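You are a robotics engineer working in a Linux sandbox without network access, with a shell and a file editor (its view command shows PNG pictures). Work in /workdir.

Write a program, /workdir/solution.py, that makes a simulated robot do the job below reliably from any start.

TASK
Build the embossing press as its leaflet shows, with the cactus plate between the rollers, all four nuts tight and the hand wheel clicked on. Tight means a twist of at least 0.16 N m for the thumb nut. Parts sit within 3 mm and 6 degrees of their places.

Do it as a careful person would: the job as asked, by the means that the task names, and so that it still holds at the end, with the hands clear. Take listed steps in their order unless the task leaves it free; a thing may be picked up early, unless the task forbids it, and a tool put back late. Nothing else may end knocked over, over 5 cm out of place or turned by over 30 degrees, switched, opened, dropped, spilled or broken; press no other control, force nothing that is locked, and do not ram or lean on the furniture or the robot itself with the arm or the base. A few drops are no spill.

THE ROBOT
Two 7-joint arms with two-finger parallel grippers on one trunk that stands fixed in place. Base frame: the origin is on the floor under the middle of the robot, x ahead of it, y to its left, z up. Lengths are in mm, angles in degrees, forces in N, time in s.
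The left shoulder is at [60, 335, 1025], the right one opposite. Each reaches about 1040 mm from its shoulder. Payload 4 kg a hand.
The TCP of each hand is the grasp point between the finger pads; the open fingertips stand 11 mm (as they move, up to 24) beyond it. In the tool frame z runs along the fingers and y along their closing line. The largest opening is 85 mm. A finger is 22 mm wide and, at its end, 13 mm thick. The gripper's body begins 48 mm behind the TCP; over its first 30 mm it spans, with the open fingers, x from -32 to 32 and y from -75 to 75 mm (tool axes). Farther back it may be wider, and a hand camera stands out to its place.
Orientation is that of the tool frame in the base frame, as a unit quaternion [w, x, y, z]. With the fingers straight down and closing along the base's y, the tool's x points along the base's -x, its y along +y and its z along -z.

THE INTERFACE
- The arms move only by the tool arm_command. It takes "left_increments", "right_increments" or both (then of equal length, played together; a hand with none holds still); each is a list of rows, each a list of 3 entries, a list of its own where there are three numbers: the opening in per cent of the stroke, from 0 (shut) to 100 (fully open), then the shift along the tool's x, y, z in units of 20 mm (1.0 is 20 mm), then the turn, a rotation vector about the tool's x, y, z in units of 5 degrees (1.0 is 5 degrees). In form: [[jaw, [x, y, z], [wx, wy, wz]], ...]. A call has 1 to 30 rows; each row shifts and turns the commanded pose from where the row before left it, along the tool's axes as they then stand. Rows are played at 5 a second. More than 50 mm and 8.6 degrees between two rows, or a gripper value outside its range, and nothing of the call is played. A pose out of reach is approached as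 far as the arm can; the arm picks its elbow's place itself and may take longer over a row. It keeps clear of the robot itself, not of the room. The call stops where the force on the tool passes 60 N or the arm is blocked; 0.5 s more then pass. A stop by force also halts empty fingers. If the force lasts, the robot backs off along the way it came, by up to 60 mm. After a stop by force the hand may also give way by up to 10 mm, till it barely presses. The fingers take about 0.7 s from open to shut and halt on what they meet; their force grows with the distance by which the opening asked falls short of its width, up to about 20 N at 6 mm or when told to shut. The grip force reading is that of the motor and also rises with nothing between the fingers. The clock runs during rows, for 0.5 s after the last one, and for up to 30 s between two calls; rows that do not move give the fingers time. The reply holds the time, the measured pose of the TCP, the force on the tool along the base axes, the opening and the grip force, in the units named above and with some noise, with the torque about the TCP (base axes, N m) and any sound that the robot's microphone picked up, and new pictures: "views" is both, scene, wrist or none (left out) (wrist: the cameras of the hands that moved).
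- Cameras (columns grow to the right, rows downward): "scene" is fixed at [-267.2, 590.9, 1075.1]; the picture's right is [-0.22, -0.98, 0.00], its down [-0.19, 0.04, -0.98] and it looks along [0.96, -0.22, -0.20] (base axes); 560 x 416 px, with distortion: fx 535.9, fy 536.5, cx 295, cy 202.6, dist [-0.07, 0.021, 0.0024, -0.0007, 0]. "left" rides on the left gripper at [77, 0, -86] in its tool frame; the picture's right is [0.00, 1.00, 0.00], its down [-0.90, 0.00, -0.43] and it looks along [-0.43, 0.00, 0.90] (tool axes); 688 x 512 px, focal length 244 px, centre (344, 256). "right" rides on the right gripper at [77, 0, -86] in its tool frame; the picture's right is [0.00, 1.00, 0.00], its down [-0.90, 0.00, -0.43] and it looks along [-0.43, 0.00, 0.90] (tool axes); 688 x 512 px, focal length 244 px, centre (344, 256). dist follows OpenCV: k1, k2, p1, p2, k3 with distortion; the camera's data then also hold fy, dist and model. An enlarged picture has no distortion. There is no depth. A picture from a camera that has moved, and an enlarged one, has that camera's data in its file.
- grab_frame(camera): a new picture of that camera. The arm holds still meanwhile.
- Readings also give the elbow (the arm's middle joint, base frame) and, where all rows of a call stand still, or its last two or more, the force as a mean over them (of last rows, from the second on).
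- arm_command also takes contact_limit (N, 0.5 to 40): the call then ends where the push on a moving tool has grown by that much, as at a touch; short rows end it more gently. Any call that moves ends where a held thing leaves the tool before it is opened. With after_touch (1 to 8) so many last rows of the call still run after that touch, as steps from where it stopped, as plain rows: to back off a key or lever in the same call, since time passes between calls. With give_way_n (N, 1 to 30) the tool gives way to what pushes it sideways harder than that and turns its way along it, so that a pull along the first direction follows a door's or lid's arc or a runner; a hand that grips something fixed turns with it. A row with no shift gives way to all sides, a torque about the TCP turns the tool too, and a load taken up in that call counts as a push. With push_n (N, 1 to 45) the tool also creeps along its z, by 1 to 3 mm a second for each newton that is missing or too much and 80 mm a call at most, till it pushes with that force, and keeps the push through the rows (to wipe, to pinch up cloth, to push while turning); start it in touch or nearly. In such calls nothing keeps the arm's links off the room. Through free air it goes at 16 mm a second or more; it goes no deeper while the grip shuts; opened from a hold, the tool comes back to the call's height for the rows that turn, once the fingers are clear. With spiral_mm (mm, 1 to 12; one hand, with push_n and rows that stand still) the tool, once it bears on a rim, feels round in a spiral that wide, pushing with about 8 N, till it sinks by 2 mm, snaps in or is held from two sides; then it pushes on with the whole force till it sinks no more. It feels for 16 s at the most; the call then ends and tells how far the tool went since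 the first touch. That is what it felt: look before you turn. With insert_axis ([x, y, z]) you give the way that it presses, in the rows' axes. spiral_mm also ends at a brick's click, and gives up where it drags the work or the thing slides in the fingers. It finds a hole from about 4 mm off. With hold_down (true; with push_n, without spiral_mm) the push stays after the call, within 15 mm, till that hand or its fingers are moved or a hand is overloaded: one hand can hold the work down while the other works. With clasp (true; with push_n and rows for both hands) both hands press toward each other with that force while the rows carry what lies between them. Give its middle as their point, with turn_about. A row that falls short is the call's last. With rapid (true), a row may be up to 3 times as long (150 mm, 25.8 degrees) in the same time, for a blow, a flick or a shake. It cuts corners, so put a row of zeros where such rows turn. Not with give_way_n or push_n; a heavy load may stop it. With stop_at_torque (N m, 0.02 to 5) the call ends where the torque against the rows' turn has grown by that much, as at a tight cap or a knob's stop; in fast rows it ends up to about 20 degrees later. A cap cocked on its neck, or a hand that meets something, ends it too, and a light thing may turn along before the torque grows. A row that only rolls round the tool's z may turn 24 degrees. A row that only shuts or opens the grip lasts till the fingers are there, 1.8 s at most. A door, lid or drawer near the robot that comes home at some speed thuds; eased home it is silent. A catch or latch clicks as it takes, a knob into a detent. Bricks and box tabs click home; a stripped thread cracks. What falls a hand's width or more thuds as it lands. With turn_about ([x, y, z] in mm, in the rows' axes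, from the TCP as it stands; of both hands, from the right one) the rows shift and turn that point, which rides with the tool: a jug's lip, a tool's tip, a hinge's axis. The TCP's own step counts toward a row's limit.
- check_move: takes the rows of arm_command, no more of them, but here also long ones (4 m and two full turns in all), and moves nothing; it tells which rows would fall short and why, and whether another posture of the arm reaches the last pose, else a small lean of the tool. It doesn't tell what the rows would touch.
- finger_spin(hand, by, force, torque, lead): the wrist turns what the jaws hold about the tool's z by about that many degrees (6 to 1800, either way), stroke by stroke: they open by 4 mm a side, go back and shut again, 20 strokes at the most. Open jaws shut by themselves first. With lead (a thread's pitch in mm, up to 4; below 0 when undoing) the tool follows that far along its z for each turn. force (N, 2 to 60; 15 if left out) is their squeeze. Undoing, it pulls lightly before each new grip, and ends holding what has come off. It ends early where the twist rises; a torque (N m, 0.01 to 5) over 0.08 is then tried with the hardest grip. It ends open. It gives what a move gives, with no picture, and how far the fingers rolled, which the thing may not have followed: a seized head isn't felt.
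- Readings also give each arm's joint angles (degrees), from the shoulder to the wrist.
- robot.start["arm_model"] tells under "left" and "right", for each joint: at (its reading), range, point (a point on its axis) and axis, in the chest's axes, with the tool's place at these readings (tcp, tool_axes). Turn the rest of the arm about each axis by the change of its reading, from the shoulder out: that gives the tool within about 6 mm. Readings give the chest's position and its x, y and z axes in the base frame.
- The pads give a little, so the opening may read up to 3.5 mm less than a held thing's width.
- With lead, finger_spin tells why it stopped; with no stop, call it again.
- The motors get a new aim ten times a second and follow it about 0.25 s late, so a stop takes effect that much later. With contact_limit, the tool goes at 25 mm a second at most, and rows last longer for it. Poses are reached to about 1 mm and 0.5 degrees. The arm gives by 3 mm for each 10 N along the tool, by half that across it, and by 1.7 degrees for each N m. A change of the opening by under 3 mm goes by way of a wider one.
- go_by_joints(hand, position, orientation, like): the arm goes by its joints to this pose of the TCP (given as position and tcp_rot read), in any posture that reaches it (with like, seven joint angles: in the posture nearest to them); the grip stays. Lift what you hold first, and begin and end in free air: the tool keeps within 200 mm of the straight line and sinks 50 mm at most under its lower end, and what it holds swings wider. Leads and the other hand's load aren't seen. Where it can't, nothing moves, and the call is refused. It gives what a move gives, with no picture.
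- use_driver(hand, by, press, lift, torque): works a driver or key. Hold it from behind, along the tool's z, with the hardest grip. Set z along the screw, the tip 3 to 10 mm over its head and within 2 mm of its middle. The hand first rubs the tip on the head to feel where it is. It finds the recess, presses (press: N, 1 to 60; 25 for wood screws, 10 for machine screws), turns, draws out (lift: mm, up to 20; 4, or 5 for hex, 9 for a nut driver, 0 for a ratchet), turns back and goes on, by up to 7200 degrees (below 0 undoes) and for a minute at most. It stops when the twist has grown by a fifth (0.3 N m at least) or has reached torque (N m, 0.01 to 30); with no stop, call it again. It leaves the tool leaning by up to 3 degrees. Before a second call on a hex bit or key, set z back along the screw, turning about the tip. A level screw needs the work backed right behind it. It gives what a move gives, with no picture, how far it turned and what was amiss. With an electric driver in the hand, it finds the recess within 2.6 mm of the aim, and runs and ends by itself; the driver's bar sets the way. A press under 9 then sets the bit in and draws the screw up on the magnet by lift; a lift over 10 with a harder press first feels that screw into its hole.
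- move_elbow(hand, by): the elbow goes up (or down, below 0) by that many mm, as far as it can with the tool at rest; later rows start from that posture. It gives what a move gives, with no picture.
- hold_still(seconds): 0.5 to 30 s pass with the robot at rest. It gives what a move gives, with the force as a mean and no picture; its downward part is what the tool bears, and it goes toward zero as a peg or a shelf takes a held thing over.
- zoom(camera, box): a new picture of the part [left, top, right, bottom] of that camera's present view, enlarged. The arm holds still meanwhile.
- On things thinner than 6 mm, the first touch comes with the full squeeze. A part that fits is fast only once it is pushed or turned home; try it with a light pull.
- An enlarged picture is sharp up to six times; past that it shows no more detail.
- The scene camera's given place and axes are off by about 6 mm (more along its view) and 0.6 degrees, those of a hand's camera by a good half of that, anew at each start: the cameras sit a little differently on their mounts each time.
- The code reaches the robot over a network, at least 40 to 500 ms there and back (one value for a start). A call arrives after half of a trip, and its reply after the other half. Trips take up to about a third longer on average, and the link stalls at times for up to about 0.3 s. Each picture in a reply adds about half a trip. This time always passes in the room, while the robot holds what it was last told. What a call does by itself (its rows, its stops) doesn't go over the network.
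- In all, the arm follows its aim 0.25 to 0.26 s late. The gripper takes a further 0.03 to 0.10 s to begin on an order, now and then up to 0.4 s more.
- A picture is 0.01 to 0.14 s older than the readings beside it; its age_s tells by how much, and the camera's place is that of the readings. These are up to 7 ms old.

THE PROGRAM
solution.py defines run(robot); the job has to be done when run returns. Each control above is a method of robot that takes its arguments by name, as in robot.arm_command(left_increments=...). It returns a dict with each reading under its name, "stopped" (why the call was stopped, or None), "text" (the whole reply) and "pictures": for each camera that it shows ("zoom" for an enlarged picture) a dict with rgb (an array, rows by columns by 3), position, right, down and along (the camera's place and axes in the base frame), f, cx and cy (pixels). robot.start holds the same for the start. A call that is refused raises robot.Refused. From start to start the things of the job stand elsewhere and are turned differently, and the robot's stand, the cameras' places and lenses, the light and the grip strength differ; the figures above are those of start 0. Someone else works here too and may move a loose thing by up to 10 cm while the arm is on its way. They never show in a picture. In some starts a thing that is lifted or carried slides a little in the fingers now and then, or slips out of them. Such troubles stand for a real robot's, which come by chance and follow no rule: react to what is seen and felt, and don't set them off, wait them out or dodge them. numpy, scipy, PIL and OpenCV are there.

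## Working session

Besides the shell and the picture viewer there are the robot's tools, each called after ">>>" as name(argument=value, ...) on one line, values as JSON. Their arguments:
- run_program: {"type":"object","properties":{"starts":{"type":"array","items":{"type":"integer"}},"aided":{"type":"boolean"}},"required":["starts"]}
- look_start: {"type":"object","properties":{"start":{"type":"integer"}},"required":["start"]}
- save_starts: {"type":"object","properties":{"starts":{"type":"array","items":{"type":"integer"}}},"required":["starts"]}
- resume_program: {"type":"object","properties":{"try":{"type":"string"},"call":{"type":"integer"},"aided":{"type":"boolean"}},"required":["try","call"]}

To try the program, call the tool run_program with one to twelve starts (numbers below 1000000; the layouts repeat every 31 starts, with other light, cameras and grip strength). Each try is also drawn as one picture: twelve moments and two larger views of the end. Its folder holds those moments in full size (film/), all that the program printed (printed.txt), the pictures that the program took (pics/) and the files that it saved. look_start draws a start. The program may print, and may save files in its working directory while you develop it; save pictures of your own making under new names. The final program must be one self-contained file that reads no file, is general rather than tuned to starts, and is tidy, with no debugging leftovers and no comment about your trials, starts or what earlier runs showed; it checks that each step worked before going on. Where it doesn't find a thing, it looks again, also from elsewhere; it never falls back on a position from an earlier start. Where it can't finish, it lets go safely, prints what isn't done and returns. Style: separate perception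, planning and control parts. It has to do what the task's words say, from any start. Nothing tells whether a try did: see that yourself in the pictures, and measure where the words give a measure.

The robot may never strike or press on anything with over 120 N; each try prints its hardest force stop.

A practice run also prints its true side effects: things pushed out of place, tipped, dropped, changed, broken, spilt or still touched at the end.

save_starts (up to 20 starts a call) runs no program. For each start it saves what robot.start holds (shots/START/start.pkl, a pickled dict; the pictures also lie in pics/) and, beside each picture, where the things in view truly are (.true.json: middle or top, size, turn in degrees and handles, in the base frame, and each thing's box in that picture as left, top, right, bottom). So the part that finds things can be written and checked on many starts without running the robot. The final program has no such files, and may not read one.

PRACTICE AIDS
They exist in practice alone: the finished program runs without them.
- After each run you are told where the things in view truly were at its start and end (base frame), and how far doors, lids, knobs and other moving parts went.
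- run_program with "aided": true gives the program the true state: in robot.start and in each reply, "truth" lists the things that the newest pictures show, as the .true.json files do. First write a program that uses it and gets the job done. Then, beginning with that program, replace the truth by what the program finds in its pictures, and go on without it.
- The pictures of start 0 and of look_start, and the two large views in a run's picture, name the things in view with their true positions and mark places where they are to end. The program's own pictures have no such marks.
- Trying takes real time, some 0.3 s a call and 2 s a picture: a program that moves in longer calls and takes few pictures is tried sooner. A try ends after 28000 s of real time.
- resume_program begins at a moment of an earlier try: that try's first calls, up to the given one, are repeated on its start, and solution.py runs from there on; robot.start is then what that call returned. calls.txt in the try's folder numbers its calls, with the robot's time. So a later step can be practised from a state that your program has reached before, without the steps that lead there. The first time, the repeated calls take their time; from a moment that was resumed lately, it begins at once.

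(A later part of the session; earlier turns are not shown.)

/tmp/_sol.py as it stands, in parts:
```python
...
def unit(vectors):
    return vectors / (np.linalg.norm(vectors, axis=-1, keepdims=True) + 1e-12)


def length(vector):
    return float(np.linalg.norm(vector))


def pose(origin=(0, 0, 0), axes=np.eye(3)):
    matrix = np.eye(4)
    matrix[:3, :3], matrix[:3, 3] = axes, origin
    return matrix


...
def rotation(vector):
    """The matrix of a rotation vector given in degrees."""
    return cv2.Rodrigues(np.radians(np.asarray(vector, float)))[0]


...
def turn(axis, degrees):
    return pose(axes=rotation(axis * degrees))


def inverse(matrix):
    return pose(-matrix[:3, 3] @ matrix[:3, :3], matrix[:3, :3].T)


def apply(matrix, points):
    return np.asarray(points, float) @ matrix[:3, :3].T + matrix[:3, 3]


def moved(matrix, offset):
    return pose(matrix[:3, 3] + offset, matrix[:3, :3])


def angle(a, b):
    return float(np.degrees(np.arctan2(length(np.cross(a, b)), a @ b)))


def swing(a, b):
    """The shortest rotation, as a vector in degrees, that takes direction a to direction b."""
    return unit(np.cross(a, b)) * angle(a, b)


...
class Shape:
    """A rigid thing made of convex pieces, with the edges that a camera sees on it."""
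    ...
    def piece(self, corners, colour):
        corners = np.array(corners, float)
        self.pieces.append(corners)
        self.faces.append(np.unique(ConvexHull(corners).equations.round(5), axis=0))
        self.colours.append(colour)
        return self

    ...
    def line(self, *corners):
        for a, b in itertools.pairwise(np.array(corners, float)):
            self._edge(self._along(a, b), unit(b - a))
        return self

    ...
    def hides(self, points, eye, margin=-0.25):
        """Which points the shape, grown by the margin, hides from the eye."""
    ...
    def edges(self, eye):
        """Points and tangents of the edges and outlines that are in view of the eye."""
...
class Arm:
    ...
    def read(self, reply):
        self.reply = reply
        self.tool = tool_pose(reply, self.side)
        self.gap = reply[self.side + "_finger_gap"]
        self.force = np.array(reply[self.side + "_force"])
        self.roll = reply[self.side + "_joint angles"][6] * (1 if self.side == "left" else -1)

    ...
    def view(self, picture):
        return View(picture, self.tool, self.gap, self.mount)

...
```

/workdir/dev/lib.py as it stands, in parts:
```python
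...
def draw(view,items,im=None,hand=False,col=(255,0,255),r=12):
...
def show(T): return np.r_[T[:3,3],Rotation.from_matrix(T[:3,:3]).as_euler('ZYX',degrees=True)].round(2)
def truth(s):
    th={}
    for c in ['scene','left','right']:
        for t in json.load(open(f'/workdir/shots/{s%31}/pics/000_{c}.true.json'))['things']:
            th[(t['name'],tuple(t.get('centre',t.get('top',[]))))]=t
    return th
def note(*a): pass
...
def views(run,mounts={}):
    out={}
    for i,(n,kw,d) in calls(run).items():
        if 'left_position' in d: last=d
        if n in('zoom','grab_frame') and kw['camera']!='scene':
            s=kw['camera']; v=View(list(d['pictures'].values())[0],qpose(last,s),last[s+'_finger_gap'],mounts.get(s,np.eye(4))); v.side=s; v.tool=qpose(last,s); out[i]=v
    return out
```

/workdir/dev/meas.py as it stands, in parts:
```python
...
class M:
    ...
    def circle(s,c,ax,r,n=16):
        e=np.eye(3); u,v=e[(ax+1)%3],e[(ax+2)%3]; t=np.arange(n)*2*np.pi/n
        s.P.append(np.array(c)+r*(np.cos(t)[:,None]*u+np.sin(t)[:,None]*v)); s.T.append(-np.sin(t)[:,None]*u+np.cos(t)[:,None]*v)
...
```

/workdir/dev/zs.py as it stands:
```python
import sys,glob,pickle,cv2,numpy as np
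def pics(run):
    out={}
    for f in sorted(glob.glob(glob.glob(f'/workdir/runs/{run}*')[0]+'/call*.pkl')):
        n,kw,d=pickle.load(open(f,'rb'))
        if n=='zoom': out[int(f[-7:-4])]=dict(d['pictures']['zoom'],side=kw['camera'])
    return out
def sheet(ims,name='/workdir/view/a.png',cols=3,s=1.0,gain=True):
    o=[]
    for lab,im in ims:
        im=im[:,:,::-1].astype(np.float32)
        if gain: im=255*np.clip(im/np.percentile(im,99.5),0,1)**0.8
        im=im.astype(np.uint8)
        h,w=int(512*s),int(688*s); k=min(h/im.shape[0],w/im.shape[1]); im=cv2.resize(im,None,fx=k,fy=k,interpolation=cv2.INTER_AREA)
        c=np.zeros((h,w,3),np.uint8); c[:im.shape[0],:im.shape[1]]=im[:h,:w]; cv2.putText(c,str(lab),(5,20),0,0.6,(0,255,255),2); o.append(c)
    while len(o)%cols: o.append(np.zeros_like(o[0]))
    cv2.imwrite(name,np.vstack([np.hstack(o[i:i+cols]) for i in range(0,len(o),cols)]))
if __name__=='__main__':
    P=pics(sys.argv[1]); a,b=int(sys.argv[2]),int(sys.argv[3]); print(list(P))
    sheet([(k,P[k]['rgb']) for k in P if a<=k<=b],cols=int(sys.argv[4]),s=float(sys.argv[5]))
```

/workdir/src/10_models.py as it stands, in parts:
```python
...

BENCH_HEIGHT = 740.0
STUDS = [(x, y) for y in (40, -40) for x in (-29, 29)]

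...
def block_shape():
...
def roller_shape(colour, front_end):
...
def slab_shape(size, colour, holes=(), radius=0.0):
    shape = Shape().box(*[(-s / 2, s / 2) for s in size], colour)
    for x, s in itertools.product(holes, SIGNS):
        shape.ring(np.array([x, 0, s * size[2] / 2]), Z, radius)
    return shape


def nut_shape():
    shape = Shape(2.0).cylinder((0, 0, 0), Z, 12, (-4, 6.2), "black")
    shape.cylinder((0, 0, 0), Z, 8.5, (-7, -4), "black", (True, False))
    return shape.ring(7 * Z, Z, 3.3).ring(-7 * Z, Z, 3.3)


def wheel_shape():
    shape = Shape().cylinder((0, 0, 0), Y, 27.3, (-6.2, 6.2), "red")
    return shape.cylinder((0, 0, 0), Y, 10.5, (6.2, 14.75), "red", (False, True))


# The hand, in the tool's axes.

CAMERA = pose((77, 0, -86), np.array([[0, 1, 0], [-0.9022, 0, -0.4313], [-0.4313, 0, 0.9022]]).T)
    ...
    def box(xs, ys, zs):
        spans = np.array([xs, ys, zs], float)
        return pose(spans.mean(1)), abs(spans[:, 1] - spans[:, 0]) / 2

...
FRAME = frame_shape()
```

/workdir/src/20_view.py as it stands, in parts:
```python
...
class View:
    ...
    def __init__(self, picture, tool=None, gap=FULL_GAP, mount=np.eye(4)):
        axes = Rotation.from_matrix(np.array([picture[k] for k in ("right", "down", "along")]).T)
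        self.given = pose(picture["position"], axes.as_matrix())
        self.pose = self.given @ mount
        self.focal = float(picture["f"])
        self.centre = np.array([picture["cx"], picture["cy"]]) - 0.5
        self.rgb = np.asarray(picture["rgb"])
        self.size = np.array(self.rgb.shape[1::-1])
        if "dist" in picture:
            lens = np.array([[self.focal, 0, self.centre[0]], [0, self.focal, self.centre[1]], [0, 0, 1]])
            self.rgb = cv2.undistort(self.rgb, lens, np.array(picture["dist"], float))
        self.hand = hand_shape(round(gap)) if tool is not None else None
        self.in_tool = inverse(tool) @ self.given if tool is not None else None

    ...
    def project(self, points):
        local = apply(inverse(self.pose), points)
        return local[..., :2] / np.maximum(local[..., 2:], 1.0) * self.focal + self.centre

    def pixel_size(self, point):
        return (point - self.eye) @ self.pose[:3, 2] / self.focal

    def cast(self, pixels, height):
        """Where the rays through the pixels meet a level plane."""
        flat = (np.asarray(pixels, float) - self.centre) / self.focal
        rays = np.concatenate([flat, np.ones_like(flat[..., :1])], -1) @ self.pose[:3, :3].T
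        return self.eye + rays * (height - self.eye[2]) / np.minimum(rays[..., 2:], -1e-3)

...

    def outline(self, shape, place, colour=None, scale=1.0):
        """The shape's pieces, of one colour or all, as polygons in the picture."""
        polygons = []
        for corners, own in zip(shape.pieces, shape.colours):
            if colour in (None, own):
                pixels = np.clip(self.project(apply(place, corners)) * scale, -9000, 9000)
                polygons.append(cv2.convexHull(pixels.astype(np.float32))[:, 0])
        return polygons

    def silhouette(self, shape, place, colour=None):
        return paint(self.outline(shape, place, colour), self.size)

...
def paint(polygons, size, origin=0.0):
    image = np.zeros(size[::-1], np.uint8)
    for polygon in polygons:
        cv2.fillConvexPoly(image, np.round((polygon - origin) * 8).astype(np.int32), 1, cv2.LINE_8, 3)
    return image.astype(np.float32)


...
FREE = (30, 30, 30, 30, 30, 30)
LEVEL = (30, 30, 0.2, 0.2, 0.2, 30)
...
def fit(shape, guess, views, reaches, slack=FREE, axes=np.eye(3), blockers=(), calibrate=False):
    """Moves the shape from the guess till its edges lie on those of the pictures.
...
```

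View /workdir/view/a.png

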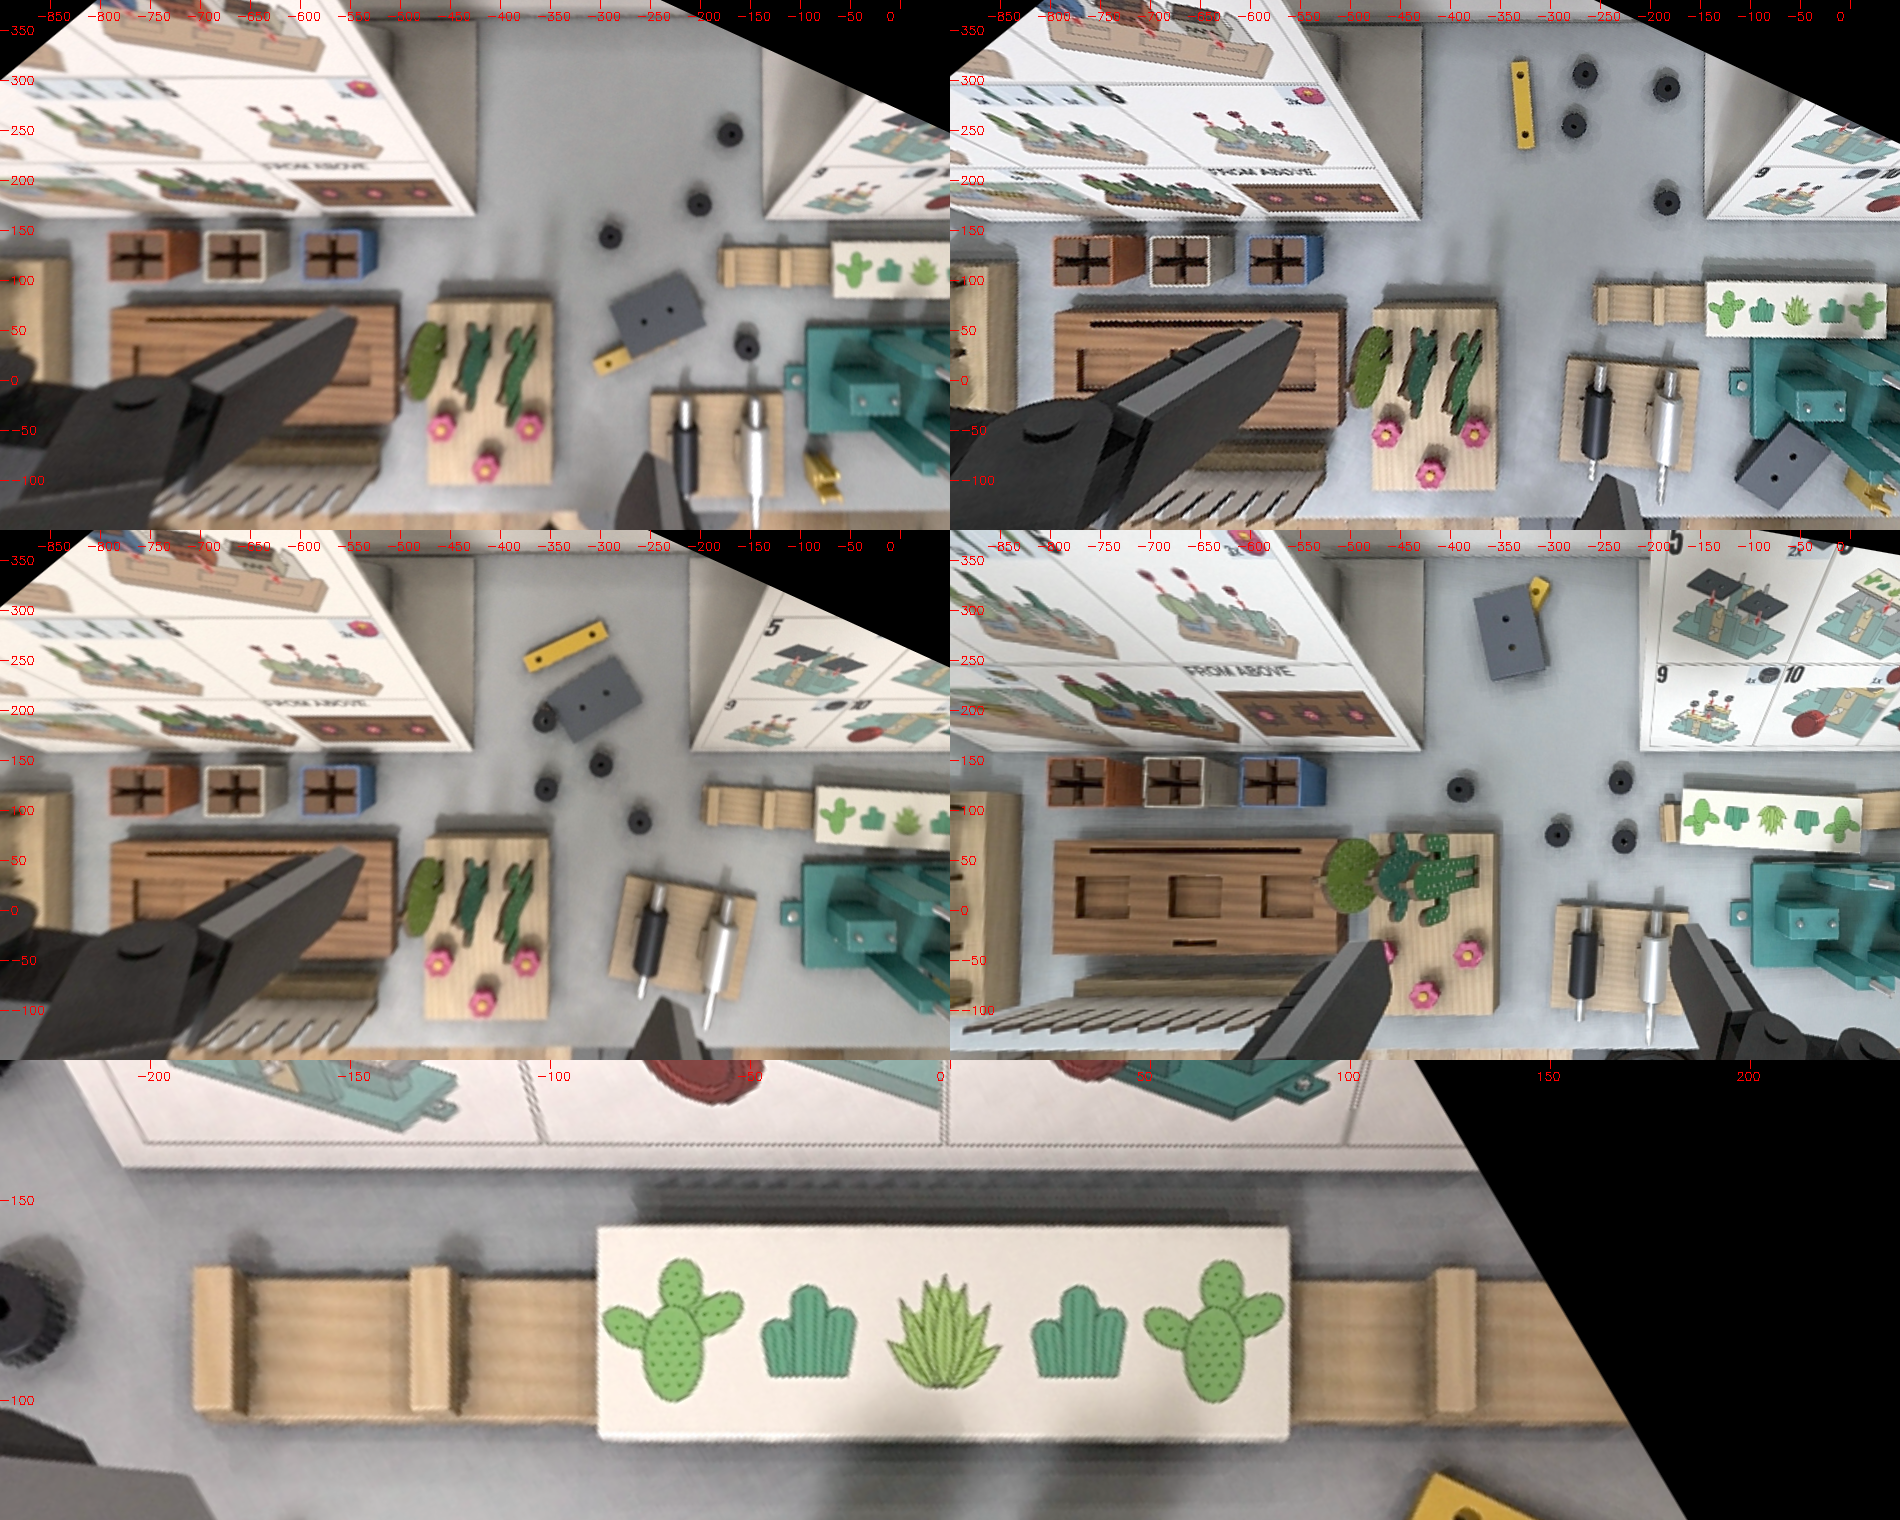

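```bash
cd /workdir; python3 - <<'E'
s=open('src/10_models.py').read()
s=s.replace('''BENCH_HEIGHT = 740.0
''','''# The frame is bolted to the bench, so the bench's edges are given in the press's axes. Walls stand
# at its right end and behind it.
BENCH_HEIGHT = 740.0
BENCH_FRONT, BENCH_BACK, BENCH_RIGHT = -135.0, 360.0, 396.0
''')
s=s.replace('"brass"','"gold"')
s=s.replace('''# The hand, in the tool's axes.
''','''def cradle_shape():
    shape = Shape(5.0).box((-65, 65), (-50, 50), (-4, 4), "wood")
    for x in (-49, -22, 17, 44):
        shape.box((x, x + 5), (-15, 15), (4, 10), "wood", edges=False)
    return shape


def rack_shape():
    shape = Shape(6.0).box((-187, 187), (-18, 18), (-3, 3), "wood")
    for x in (-182, -128, 128, 182):
        shape.box((x - 5, x + 5), (-18, 18), (3, 13), "wood")
    return shape.box((-80, 80), (-18, 18), (3, 12), None, edges=False)


def board_shape():
    """The neighbouring kit's board, with room for the cacti and blossoms that stand on it."""
    shape = Shape(8.0).box((-60, 60), (-90, 90), (-11, 11), "wood")
    shape.box((-55, 55), (-85, 0), (11, 28), None, edges=False)
    return shape.box((-55, 50), (-5, 85), (11, 122), None, edges=False)


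def leaflet_shape():
    """A leaflet on its stand; only the white strip along its foot is looked for."""
    shape = Shape(10.0).line((-210, 23, 40), (-210, 0, 0), (210, 0, 0), (210, 23, 40))
    for profile, colour in ((((0, 0), (23, 40), (25, 39)), "white"), (((3, 0), (156, 265), (200, 0)), None)):
        shape.piece([(x, y, z) for x in (-210, 210) for y, z in profile], colour)
    return shape


@dataclass(eq=False)
class Kind:
    """A kind of thing.

    rests: the ways it can lie, the usual one first, as its upward axis and its middle's height.
    flips: the axes about which a half turn leaves it the same; round_axis: any turn does.
    """
    name: str
    shape: Shape
    colour: str
    rests: list
    flips: tuple = ()
    round_axis: np.ndarray = None
    fixture: bool = False
    headings: tuple = (-180, 180)

    @functools.cached_property
    def radius(self):
        shown = [corners for corners, colour in zip(self.shape.pieces, self.shape.colours) if colour]
        return float(np.linalg.norm(np.vstack(shown), axis=1).max())

    @functools.cached_property
    def symmetries(self):
        flips = [np.eye(4)] + [turn(axis, 180) for axis in self.flips]
        if self.round_axis is None:
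            return flips
        return [flip @ turn(self.round_axis, a) for flip in flips for a in range(0, 360, 15)]

    def lowest(self, place):
        """How far the thing's lowest point is above the bench."""
        return float(apply(place, self.shape.corners)[:, 2].min() - BENCH_HEIGHT)


BLOCK = Kind("bearing block", block_shape(), "gold", [(Z, 16), (Y, 9.5), (X, 14), (-Z, 16)], (Z,))
STEEL_ROLLER = Kind("steel roller", roller_shape("steel", -72), "steel", [(Z, 21), (Z, 13)], (), Y)
BLACK_ROLLER = Kind("black roller", roller_shape("black", -53), "black", [(Z, 21), (Z, 13)], (Z,), Y)
FEED_TABLE = Kind("feed table", slab_shape((80, 54, 6), "slate", (-14, 14), 3.5), "slate", [(Z, 3)], (X, Y, Z))
PLATE = Kind("cactus plate", slab_shape((170, 52, 6), "cream"), "cream", [(Z, 19), (Z, 3)])
CAP_BAR = Kind("cap bar", slab_shape((84, 16, 10), "gold", (-29, 29), 3.6), "gold", [(Z, 5), (Y, 8)], (X, Y, Z))
NUT = Kind("thumb nut", nut_shape(), "black", [(Z, 7), (-Z, 7), (X, 12)], (), Z)
WHEEL = Kind("hand wheel", wheel_shape(), "red", [(Z, 31), (Y, 7), (-Y, 14.75)], (), Y)
LEAFLET = Kind("leaflet", leaflet_shape(), "white", [(Z, 0)], fixture=True, headings=(-8, 8))
BOARD = Kind("garden board", board_shape(), "wood", [(Z, 11)], fixture=True, headings=(-10, 10))
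RACK = Kind("plate rack", rack_shape(), "wood", [(Z, 3)], fixture=True, headings=(-14, 14))
CRADLE = Kind("roller cradle", cradle_shape(), "wood", [(Z, 4)], (Z,), fixture=True)
WHEEL_BLOCK = Kind("wheel block", slab_shape((70, 46, 14), "wood"), "wood", [(Z, 7)], (Z,), fixture=True)
KINDS = [PLATE, WHEEL, BLACK_ROLLER, FEED_TABLE, CAP_BAR, BLOCK, NUT, STEEL_ROLLER, BOARD, RACK, CRADLE, WHEEL_BLOCK]


# The hand, in the tool's axes.
''')
s=s.replace('(84, 16, 10), "yellow"','(84, 16, 10), "gold"')
open('src/10_models.py','w').write(s)
s=open('src/20_view.py').read()
s=s.replace("if colour in (None, own):","if colour in (None, own) and (own or not solid_only):").replace("def outline(self, shape, place, colour=None, scale=1.0):","def outline(self, shape, place, colour=None, solid_only=False):").replace("corners)) * scale, -9000","corners)), -9000")
s=s.replace("if colour in (None, own) and (own or not solid_only):","if colour in (None, own):").replace(", solid_only=False","")
open('src/20_view.py','w').write(s)
E
cat > src/30_scene.py <<'E'


# ======================================================================================
# Perception: what lies where
# ======================================================================================

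def ramp(values, low, high):
    return np.clip((values - low) / (high - low), 0, 1).astype(np.float32)


def blur(image, sigma):
    return cv2.GaussianBlur(image, (0, 0), sigma)


def grown(mask, pixels):
    return cv2.dilate(mask, np.ones((2 * round(pixels) + 1,) * 2, np.uint8))


class Colours:
    """For each colour of the kit, how much each pixel of a view looks like it beside the grey bench."""

    def __init__(self, view, bench):
        log = np.log(blur(view.rgb.astype(np.float32), 1.0) + 4)
        red, blue, light = log[..., 0] - log[..., 1], log[..., 2] - log[..., 1], log[..., 1]
        grey = (abs(red) < 0.11) & (abs(blue) < 0.11) & (bench > 0)
        if grey.sum() < 2000:
            grey = view.clear > 0
        plain = grey & (light >= np.percentile(light[grey], 40))
        red, blue = red - np.median(red[plain]), blue - np.median(blue[plain])
        light = light - self.bench_light(view, light, grey & (blue - red < 0.07) | plain)
        neutral = ramp(np.maximum(abs(red), abs(blue)), 0.2, 0.13)
        self.green = ramp(np.maximum(red, blue), -0.08, -0.16)
        self.masks = {
            "gold": ramp(blue, -0.33, -0.45) * ramp(red, 0.04, 0.1) * ramp(red, 0.62, 0.52),
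            "wood": ramp(blue, -0.11, -0.17) * ramp(blue, -0.45, -0.35) * ramp(red, 0.08, 0.13) * ramp(red, 0.36, 0.28),
            "red": ramp(red, 0.4, 0.55) * ramp(blue, 0.1, 0.0) * ramp(blue, -0.5, -0.35),
            "black": ramp(light, -0.7, -1.0) * ramp(np.maximum(abs(red), abs(blue)), 0.3, 0.2),
            "slate": ramp(light, -0.1, -0.25) * ramp(light, -1.2, -0.95) * ramp(blue - red, 0.02, 0.07) * neutral,
            "white": ramp(light, 0.12, 0.25) * neutral,
            "steel": ramp(light, -0.9, -0.6) * neutral,
        }
        self.masks["cream"] = np.maximum(ramp(light, 0.08, 0.2) * ramp(abs(red + 0.1), 0.26, 0.2), self.green)
        dx, dy = (cv2.Sobel(view.log, cv2.CV_32F, *order) / 8 for order in ((1, 0), (0, 1)))
        energy = (dx * dx + dy * dy).sum(2) + 0.03 ** 2
        self.grain = np.dstack([(dx * dx - dy * dy).sum(2), 2 * (dx * dy).sum(2)]) / energy[..., None]

    @staticmethod
    def bench_light(view, light, grey):
        """The bare bench's brightness all over the picture, shade included."""
        cell = 16
        small = np.where(grey, light, np.nan)[cell // 2::cell, cell // 2::cell]
        pixel = view.pixel_size(view.cast(view.size / 2, BENCH_HEIGHT))
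        reach = int(np.clip(65 / pixel / cell, 3, 14))
        padded = np.pad(small, reach, constant_values=np.nan)
        windows = np.sort(np.lib.stride_tricks.sliding_window_view(padded, (2 * reach + 1,) * 2)
                          .reshape(*small.shape, -1), axis=2)
        counts = np.isfinite(windows).sum(2, keepdims=True)
        local = np.take_along_axis(windows, (0.6 * counts).astype(int), 2)[..., 0]
        local = np.where(counts[..., 0] > 5, local, np.median(light[grey])).astype(np.float32)
        return cv2.resize(blur(local, 1.0), tuple(view.size))


def resting_turns(kind, rest, press):
    """The orientations in which to look for a thing that rests in a certain way."""
    upright = rotation(swing(rest, Z) if rest[2] > -0.5 else 180 * X)
    low, high = kind.headings
    if kind.round_axis is not None and abs(kind.round_axis @ rest) > 0.5:
        high = low + 1
    elif kind is PLATE or any(abs(axis @ rest) > 0.5 for axis in kind.flips):
        high = low + 180
    step = float(np.clip(330 / kind.radius, 2, 15))
    return [press[:3, :3] @ rotation(a * Z) @ upright for a in np.arange(low, high, step)]


def match(kind, view, layers, seed, height, turns):
    """Slides the thing's outline, at each orientation, over the picture round a pixel.

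    The layers hold the thing's colour and the direction of the picture's edges. Gives pairs of a
    score and a pose, the best first.
    """
    origin = view.cast(seed, BENCH_HEIGHT + height)
    scale = min(1.0, view.pixel_size(origin) / max(0.9, kind.radius / 45))
    half = int(1.25 * kind.radius / view.pixel_size(origin) * scale) + 5
    slide = half * 2 // 3
    smooth = blur(layers, 0.6 / scale)
    warp = np.array([[scale, 0, half + slide - seed[0] * scale], [0, scale, half + slide - seed[1] * scale]])
    window = cv2.warpAffine(smooth, warp, (2 * (half + slide) + 1,) * 2)
    window[..., 1:] = 2 * blur(window[..., 1:], 1.0)
    found = []
    for axes in turns:
        place = pose(origin, axes)
        polygons = [(polygon - seed) * scale + half for polygon in view.outline(kind.shape, place, kind.colour)]
        inside = paint(polygons, (2 * half + 1,) * 2)
        rim = (grown(inside, 4) - grown(inside, 1)) * (kind.colour != "steel")
        template = np.zeros((*inside.shape, 3), np.float32)
        template[..., 0] = 0.7 * inside / (inside.sum() + 1) - 0.3 * rim / (rim.sum() + 1)
        points, tangents = kind.shape.edges(apply(inverse(place), view.eye))
        pixels = view.project(apply(place, points))
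        dx, dy = unit(view.project(apply(place, points + 0.1 * tangents)) - pixels).T
        u, v = np.clip(np.round((pixels - seed) * scale + half), 0, 2 * half).astype(int).T
        np.add.at(template[..., 1:], (v, u), np.stack([dy * dy - dx * dx, -2 * dx * dy], 1) * 0.6 / (len(u) + 1))
        _, score, _, peak = cv2.minMaxLoc(cv2.matchTemplate(window, template, cv2.TM_CCORR))
        found.append((score, pose(view.cast(seed + (np.array(peak) - slide) / scale, origin[2]), axes)))
    return sorted(found, key=lambda pair: -pair[0])


@dataclass(eq=False)
class Thing:
    kind: Kind
    place: np.ndarray
    score: float = 1.0
    level: bool = True
    views: list = field(default_factory=list)

    @property
    def position(self):
        return self.place[:3, 3]


class Scene:
    """The press with the parts seated in it, and the things found lying about."""

    GOOD, PASSABLE = 0.7, 0.5

    def __init__(self, press):
        self.press = press
        self.seated = []
        self.things = []

    def all(self, kind):
        return [thing for thing in self.things if thing.kind is kind]

    def solids(self, without=None):
        return [(FRAME, self.press)] + [(thing.kind.shape, thing.place) for thing in self.seated + self.things
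                                        if thing is not without]

    def blockers(self, view, place, radius, without=None):
        """The solids that may hide something of a thing at this place."""
        low, high = view.project(place[:3, 3]) + np.outer((-1, 1), [radius / view.pixel_size(place[:3, 3])] * 2)
        near = []
        for shape, other in self.solids(without):
            pixels = view.project(apply(other, shape.corners))
            if (pixels.max(0) > low).all() and (pixels.min(0) < high).all():
                near.append((shape, other))
        return near

    def bench_pixels(self, view, margin=0.0):
        """The pixels whose rays meet the bench top, grown by a margin in mm, and no leaflet."""
        pixels = np.stack(np.meshgrid(*[np.arange(0, n, 4) + 1.5 for n in view.size]), -1)
        x, y, _ = np.moveaxis(apply(inverse(self.press), view.cast(pixels, BENCH_HEIGHT)), 2, 0)
        on_top = (x < BENCH_RIGHT + margin) & (y > BENCH_FRONT - margin) & (y < BENCH_BACK + margin)
        mask = cv2.resize(on_top.astype(np.float32), tuple(view.size), interpolation=cv2.INTER_NEAREST) * view.clear
        for leaflet in self.all(LEAFLET):
            mask *= 1 - view.silhouette(LEAFLET.shape, leaflet.place)
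        return mask

    def colours(self, view):
        if view.colours is None:
            view.colours = Colours(view, self.bench_pixels(view))
        return view.colours

    def covered(self, view, blockers):
        return paint([polygon for shape, place in blockers for polygon in view.outline(shape, place)], view.size)

    def fill(self, kind, place, view, blockers):
        """How much of the thing's outline has its colour, and what share of it the view can show."""
        polygons = view.outline(kind.shape, place, kind.colour)
        inside = paint(polygons, view.size)
        area = cv2.contourArea(cv2.convexHull(np.vstack(polygons))) + 1
        hull = paint([cv2.convexHull(np.vstack(polygons))[:, 0]], view.size)
        rows, columns = np.nonzero(inside * view.clear)
        if len(rows) < 20:
            return 0.0, 0.0
        picks = np.linspace(0, len(rows) - 1, 300).astype(int)
        pixels = np.stack([columns[picks], rows[picks]], 1)
        colour = self.colours(view).masks[kind.colour][rows[picks], columns[picks]]
        points = view.cast(pixels, place[2, 3])
        for shape, other in blockers:
            local = inverse(other)
            hidden = shape.hides(apply(local, points), apply(local, view.eye), margin=0.5)
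            colour = np.where(hidden & (colour < 0.5), np.nan, colour)
        open_share = np.isfinite(colour).mean()
        shown = open_share * len(rows) / inside.sum() * min(1.0, hull.sum() / area)
        return (float(np.nanmean(colour)) if open_share else 0.0), float(shown)

    def rated(self, kind, guess, views, reaches, slack, blockers):
        result = fit(kind.shape, guess, views, reaches, slack, blockers=blockers)
        fill, shown = self.fill(kind, result.place, views[0], blockers)
        score = result.support * min(1.0, fill / 0.8) * min(1.0, 0.5 + shown)
        return Thing(kind, result.place, score * (kind.lowest(result.place) > -2.5), slack is LEVEL, views)

    def locate(self, kind, guess, views, without=None):
        """Fits a thing near a guess: lying in one of its usual ways if that suits, else at any tilt."""
        blockers = self.blockers(views[0], guess, 1.3 * kind.radius, without)
        eye, reach = views[0].eye, float(np.clip(kind.radius / 10, 3, 12))

        def at_height(place, height):
            ray = place[:3, 3] - eye
            return moved(place, ray * (BENCH_HEIGHT + height - place[2, 3]) / ray[2])

        flat = []
        for (up, height), same in itertools.product(kind.rests, kind.symmetries):
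            axis = (guess @ same)[:3, :3] @ up
            if angle(axis, Z) < 8 and abs(guess[2, 3] - BENCH_HEIGHT - height) < 6:
                start = pose(guess[:3, 3], rotation(swing(axis, Z)) @ guess[:3, :3])
                flat = [self.rated(kind, at_height(start, height), views, (reach, 2, 1), LEVEL, blockers)]
                break
        if kind.fixture:
            return flat[0]
        start = flat[0].place if flat else guess
        tilted = [self.rated(kind, start, views, (reach, 2, 1), FREE, blockers)]
        if max(thing.score for thing in flat + tilted) < 0.85:
            leans = [a * axis for a in ((15, 32) if kind in (PLATE, NUT) else (15,))
                     for axis in (start[:3, 0], -start[:3, 0], start[:3, 1], -start[:3, 1])]
            for lean in [0 * Z] + leans:
                leaning = pose(start[:3, 3], rotation(lean) @ start[:3, :3])
                height = leaning[2, 3] - BENCH_HEIGHT - kind.lowest(leaning) + (0 if lean.any() else 12)
                tilted.append(self.rated(kind, at_height(leaning, height), views, (reach + 1, 3, 1.5, 1), FREE, blockers))
        return max(flat + tilted, key=lambda thing: thing.score + 0.06 * thing.level)

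    def search(self, kind, view):
        """Adds the things of a kind that the view shows and that aren't known yet."""
        colours = self.colours(view)
        pixel = view.pixel_size(view.cast(view.size / 2, BENCH_HEIGHT))
        bench = self.bench_pixels(view, 0 if kind is not LEAFLET else -10)
        tried = np.zeros_like(bench)
        for _ in range(14):
            alike = [(thing.kind.shape, thing.place) for thing in self.things + self.seated
                     if kind.colour in thing.kind.shape.colours or thing.kind is BOARD and kind is not FEED_TABLE]
            free = bench * (1 - grown(self.covered(view, alike), 1.5 / pixel))
            colour = colours.masks[kind.colour] * free
            seeds = colour * (np.linalg.norm(colours.grain, axis=2) if kind.colour == "steel" else 1)
            size = min(0.35 * kind.radius, 14) / pixel
            seeds = cv2.blur(cv2.blur(seeds, (round(size),) * 2), (round(2 * size),) * 2) * (1 - tried)
            _, strength, _, seed = cv2.minMaxLoc(seeds)
            if strength < (0.1 if kind.colour == "steel" else 0.3):
                return
            cv2.circle(tried, seed, round(0.7 * kind.radius / pixel), 1.0, -1)
            unknown = np.maximum(self.covered(view, self.solids()), 1 - view.clear) * (colour < 0.5)
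            layers = np.dstack([colour + 0.45 * unknown, colours.grain * free[..., None]])
            best = None
            for up, height in kind.rests:
                found = match(kind, view, layers, np.array(seed, float), height, resting_turns(kind, up, self.press))
                guesses = [place for score, place in found[:2] if score > max(0.4, found[0][0] - 0.05)]
                for guess in guesses:
                    thing = self.locate(kind, guess, [view])
                    if best is None or thing.score > best.score + 0.03:
                        best = thing
                    if best.score > 0.85:
                        break
                if best and best.score > 0.8:
                    break
            note("   seed", kind.name, seed, round(strength, 2), round(found[0][0], 2), best and round(best.score, 2))
            if best and best.score > self.PASSABLE and not self.clashes(best):
                self.things.append(best)

    def clashes(self, new):
        """Whether a better-founded thing of the same colour takes the new one's room; worse ones are dropped."""
        rivals = [thing for thing in self.things if thing.kind.colour == new.kind.colour
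                  and length(thing.position - new.position) < 0.6 * min(thing.kind.radius, new.kind.radius)]
        if any(thing.score >= new.score for thing in rivals):
            return True
        self.things = [thing for thing in self.things if thing not in rivals]
        return False

    def update(self, view, kinds=KINDS):
        """Checks the known things against a new view, drops those that have gone, and adds new ones."""
        for thing in list(self.things):
            blockers = self.blockers(view, thing.place, 1.3 * thing.kind.radius, thing)
            fill, shown = self.fill(thing.kind, thing.place, view, blockers)
            if shown < 0.7 or thing.kind not in kinds:
                continue
            again = self.locate(thing.kind, thing.place, [view], thing) if fill > 0.3 else None
            if again and not again.level and thing.views:
                both = self.locate(thing.kind, again.place, [view, *thing.views[:1]], thing)
                again = both if both.score > again.score - 0.08 else again
            if again is None or again.score < 0.8 * self.PASSABLE:
                note("   gone", thing.kind.name, show(inverse(self.press) @ thing.place), round(fill, 2), again and round(again.score, 2))
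                self.things.remove(thing)
            elif (again.score > thing.score - 0.1 and view.pixel_size(thing.position) < 1.3 * thing.views[0].pixel_size(thing.position)
                  or again.score > thing.score + 0.1 or length(again.position - thing.position) > 4):
                thing.place, thing.score, thing.level, thing.views = again.place, again.score, again.level, again.views
        for kind in kinds:
            if kind is not STEEL_ROLLER or not any(thing.kind is kind for thing in self.things + self.seated):
                self.search(kind, view)
E
sed -i 's/        self.hand = hand_shape(round(gap)) if tool is not None else None/        self.colours = None\n&/' src/20_view.py
cat > dev/evalscene.py <<'E'
import sys; sys.path.insert(0,'/workdir/dev')
import lib
from lib import *
D=pickle.load(open('/workdir/dev/cal12.pkl','rb'))
args=sys.argv[1:]; verbose='-v' in args; args=[a for a in args if a!='-v']
if verbose: lib.note=print
ims=[]
for s in map(int,args):
    side,m,F,rec=D[s]; V=views(f'012_start{s}',{side:m}); sc=Scene(F); t=time.time()
    for k in (0,4): sc.update(V[rec[k]+1],[LEAFLET,BOARD])
    for k in range(5):
        if verbose: print('view',k)
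        sc.update(V[rec[k]])
    T=truth(s); out=[]; used=set()
    for th in sc.things:
        p=show(inverse(F)@th.place); key=th.kind.name.split()[-1]
        c=[(length(np.array(c)-th.position),n,c) for (n,c) in T if th.kind.name.split()[-1] in n and (key!='roller' or th.kind.name==n) and (key!='block' or ('wheel' in n)==('wheel' in th.kind.name))]
        tilt=angle(th.place[:3,2],Z); e=min(c) if c else (99,None,None)
        if e[0]<20:
            used.add(e[1:]); q=th.position+(th.place[:3,1]*(-9.5 if th.kind is STEEL_ROLLER else 3.75 if th.kind is WHEEL else 0)); d=q-e[2]; tt=T[e[1:]].get('tilt',0)
            if th.kind.round_axis is Y: tt=tilt
            bad=length(d)>2.5 or min(abs(tilt-tt),abs(180-tilt-tt) if th.kind in (FEED_TABLE,CAP_BAR) else 99)>3 or th.score<.7
            if bad and not th.kind.fixture or verbose: out.append(f'{th.kind.name} {th.score:.2f} d{d.round(1)} tilt {tilt:.0f}/{tt}')
        elif th.kind.fixture: out.append(f'{key[:4]} {th.score:.2f} {p[[0,1,3]].round().astype(int).tolist()}')
        else: out.append(f'EXTRA {th.kind.name} {th.score:.2f} {p.round().astype(int).tolist()}')
    out+=[f'MISSING {n} {apply(inverse(F),c).round().astype(int).tolist()}' for (n,c) in T if (n,c) not in used and any(k in n for k in('bearing','roller','feed','embossing plate','cap bar','nut','wheel'))]
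    print(s,f'{time.time()-t:.0f}s','; '.join(out))
    ims+=[(f'{s}/{k}',draw(V[rec[k]],[(t.kind.shape,t.place) for t in sc.things],r=16)) for k in range(5)]
sheet(ims[:10],cols=3 if len(ims)==5 else 4,s=.9 if len(ims)==5 else .7,gain=False)
E
python3 dev/evalscene.py -v 4 2>&1 | cut -c1-1500 | tail -80
```

```text
   seed cap bar (41, 93) 0.37 0.41 0.12
   seed cap bar (128, 0) 0.34 0.44 0.05
   seed bearing block (38, 75) 0.49 0.5 0.37
   seed bearing block (65, 82) 0.48 0.48 0.33
   seed bearing block (0, 105) 0.46 0.6 0.35
   seed bearing block (118, 0) 0.45 0.49 0.17
   seed bearing block (27, 109) 0.45 0.59 0.25
   seed bearing block (53, 117) 0.39 0.58 0.3
   seed bearing block (139, 17) 0.36 0.53 0.07
   seed bearing block (119, 248) 0.33 0.44 0.12
   seed thumb nut (128, 268) 0.91 0.59 0.25
   seed thumb nut (18, 376) 0.68 0.89 0.53
   seed thumb nut (340, 473) 0.6 0.64 0.38
   seed thumb nut (136, 282) 0.56 0.62 0.29
   seed thumb nut (61, 277) 0.55 0.53 0.15
   seed thumb nut (154, 482) 0.55 0.74 0.22
   seed thumb nut (422, 431) 0.54 0.81 0.36
   seed thumb nut (406, 433) 0.52 0.78 0.29
   seed thumb nut (96, 252) 0.52 0.57 0.28
   seed thumb nut (138, 483) 0.51 0.75 0.38
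   seed thumb nut (438, 428) 0.51 0.82 0.37
   seed thumb nut (170, 481) 0.51 0.72 0.3
   seed thumb nut (142, 249) 0.5 0.56 0.31
   seed thumb nut (0, 290) 0.45 0.27 None
   seed garden board (203, 399) 0.96 0.52 0.06
   seed plate rack (203, 399) 0.96 0.24 None
   seed roller cradle (203, 399) 0.96 0.52 0.34
   seed wheel block (203, 399) 0.96 0.94 0.58
view 3
   seed cactus plate (0, 0) 0.71 0.42 0.27
   seed cactus plate (394, 0) 0.61 0.46 0.08
   seed cactus plate (60, 103) 0.41 0.58 0.44
   seed cactus plate (226, 0) 0.31 0.43 0.22
   seed black roller (317, 0) 0.67 0.47 0.0
   seed thumb nut (308, 0) 1.0 0.61 0.77
   seed thumb nut (687, 87) 0.37 0.55 0.13
   seed thumb nut (508, 66) 0.37 0.58 0.17
   seed thumb nut (463, 78) 0.36 0.47 0.08
   seed thumb nut (669, 89) 0.35 0.56 0.13
   seed garden board (115, 102) 0.79 0.52 0.58
view 4
   seed cactus plate (549, 290) 0.89 0.61 0.2
   seed cactus plate (0, 123) 0.76 0.44 0.16
   seed cactus plate (170, 333) 0.59 0.62 0.12
   seed cactus plate (650, 45) 0.56 0.56 0.19
   seed cactus plate (608, 127) 0.35 0.62 0.2
   seed cactus plate (557, 511) 0.32 0.6 0.04
   seed black roller (374, 269) 0.67 0.46 0.13
   seed black roller (42, 374) 0.58 0.55 0.24
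   seed black roller (451, 313) 0.58 0.49 0.14
   seed black roller (304, 385) 0.53 0.43 0.16
   seed black roller (687, 140) 0.51 0.3 None
   seed feed table (435, 229) 0.97 1.24 0.72
   seed feed table (658, 321) 0.31 0.5 0.22
   seed thumb nut (373, 267) 1.0 1.04 0.74
   seed thumb nut (455, 309) 1.0 0.91 0.76
   seed thumb nut (50, 375) 1.0 1.12 0.8
   seed thumb nut (304, 383) 1.0 0.86 0.75
   seed thumb nut (65, 375) 0.99 0.72 0.86
   seed thumb nut (673, 143) 0.98 0.77 0.58
   seed thumb nut (60, 474) 0.79 0.73 0.57
   seed thumb nut (372, 246) 0.74 0.63 0.43
   seed thumb nut (651, 91) 0.63 0.57 0.21
   seed thumb nut (84, 471) 0.62 0.61 0.58
   seed thumb nut (14, 482) 0.61 0.57 0.58
   seed thumb nut (412, 218) 0.54 0.36 None
   seed thumb nut (205, 455) 0.52 0.59 0.42
   seed thumb nut (15, 339) 0.52 0.68 0.16
   seed garden board (0, 425) 0.68 0.35 None
   seed garden board (92, 325) 0.54 0.64 0.04
   seed plate rack (0, 425) 0.68 0.37 None
   seed roller cradle (0, 425) 0.68 0.47 0.11
   seed roller cradle (92, 325) 0.54 0.5 0.09
   seed roller cradle (7, 333) 0.45 0.48 0.09
   seed wheel block (0, 425) 0.68 0.84 0.46
   seed wheel block (92, 325) 0.54 0.57 0.17
   seed wheel block (44, 422) 0.53 0.82 0.46
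   seed wheel block (34, 331) 0.51 0.56 0.21
   seed wheel block (136, 324) 0.39 0.56 0.17
4 316s boar 0.70 [-893, 38, 0]; boar 0.58 [-556, -19, 5]; boar 0.53 [-705, -18, -6]; cactus plate 0.59 d[ 0.7 -0.2  0.2] tilt 0/0; black roller 0.77 d[-2.1 -0.4 -0.1] tilt 0/0.04489170131989768; EXTRA black roller 0.64 [-18, 145, 17, -93, 1, 12]; feed table 0.94 d[ 0.7  0.9 -2.1] tilt 10/10; cap bar 0.88 d[-2.2  1.4 -0. ] tilt 0/0; bearing block 0.82 d[-0.1  1.2 -0. ] tilt 0/0; EXTRA thumb nut 0.51 [43, 141, 7, -180, 0, 0]; EXTRA thumb nut 0.61 [-11, 90, 7, -180, 0, 0]; EXTRA thumb nut 0.61 [41, 87, 14, -180, 3, -138]; EXTRA steel roller 0.52 [-101, 142, 24, -91, 0, 2]; steel roller 0.78 d[-2.3 -1.  -0.1] tilt 0/0.0009262686460627116; EXTRA steel roller 0.47 [74, 71, 20, 96, 15, 15]; EXTRA steel roller 0.49 [132, 148, 20, -90, 1, -18]; rack 0.54 [-39, 117, 0]; crad 0.93 [-206, 9, -171]; hand wheel 0.66 d[-2.8  1.1 -0. ] tilt 0/0.1629215177621669; cap bar 0.61 d[-1.4 -1.   0. ] tilt 0/0; bearing block 0.88 d[-0.1 -0.5 -0. ] tilt 0/0; bearing block 0.86 d[-0.1  0.4 -0. ] tilt 0/0; bearing block 0.76 d[-2.2 -0.2  0. ] tilt 0/0; EXTRA thumb nut 0.53 [168, -52, 9, 178, -1, 173]; bloc 0.65 [315, 57, -177]; EXTRA thumb nut 0.53 [72, 141, 16, 85, -86, -1]; bloc 0.58 [155, 116, 179]; thumb nut 0.77 d[-1.9 -0.2 -0. ] tilt 0/0; boar 0.58 [-410, -12, 0]; feed table 0.72 d[ 0.2  0.1 -6.9] tilt 0/10; thumb nut 0.74 d[-1.7  1.3 -3. ] tilt 0/47; thumb nut 0.76 d[-0.5  0.2 -0. ] tilt 0/0; EXTRA thumb nut 0.80 [-528, 156, 46, 100, -80, -6]; thumb nut 0.75 d[-1.4  1.1 -0. ] tilt 0/0; EXTRA thum
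```

```bash
cd /workdir; cat > /tmp/t9.py <<'E'
import sys; sys.path.insert(0,'/workdir/dev')
import lib
from lib import *
D=pickle.load(open('/workdir/dev/cal12.pkl','rb'))
COL={'steel':(70,70,70),'white':(255,255,255),'gold':(255,220,0),'wood':(160,100,40),'red':(255,0,0),'black':(255,0,255),'slate':(0,80,255)}
ims=[]
for s,ks in ((4,(-1,4,0)),(17,(-1,2,0)),(23,(-1,4,1))):
    side,m,F,rec=D[s]; V=views(f'012_start{s}',{side:m}); sc=Scene(F)
    for k in ks:
        v=V[rec[0]+1 if k<0 else rec[k]]; t=time.time(); c=sc.colours(v); t=time.time()-t
        im=np.zeros(v.rgb.shape,np.float32)
        for n,col in COL.items(): a=c.masks[n][...,None]; im=im*(1-a)+a*col
        a=c.green[...,None]; im=im*(1-a)+a*(0,200,0)
        ims.append((f'{s}/{k} {t:.2f}',im.astype(np.uint8)))
sheet(ims,cols=3,s=.8,gain=False)
E
python3 /tmp/t9.py
```

```text
(no output)
```

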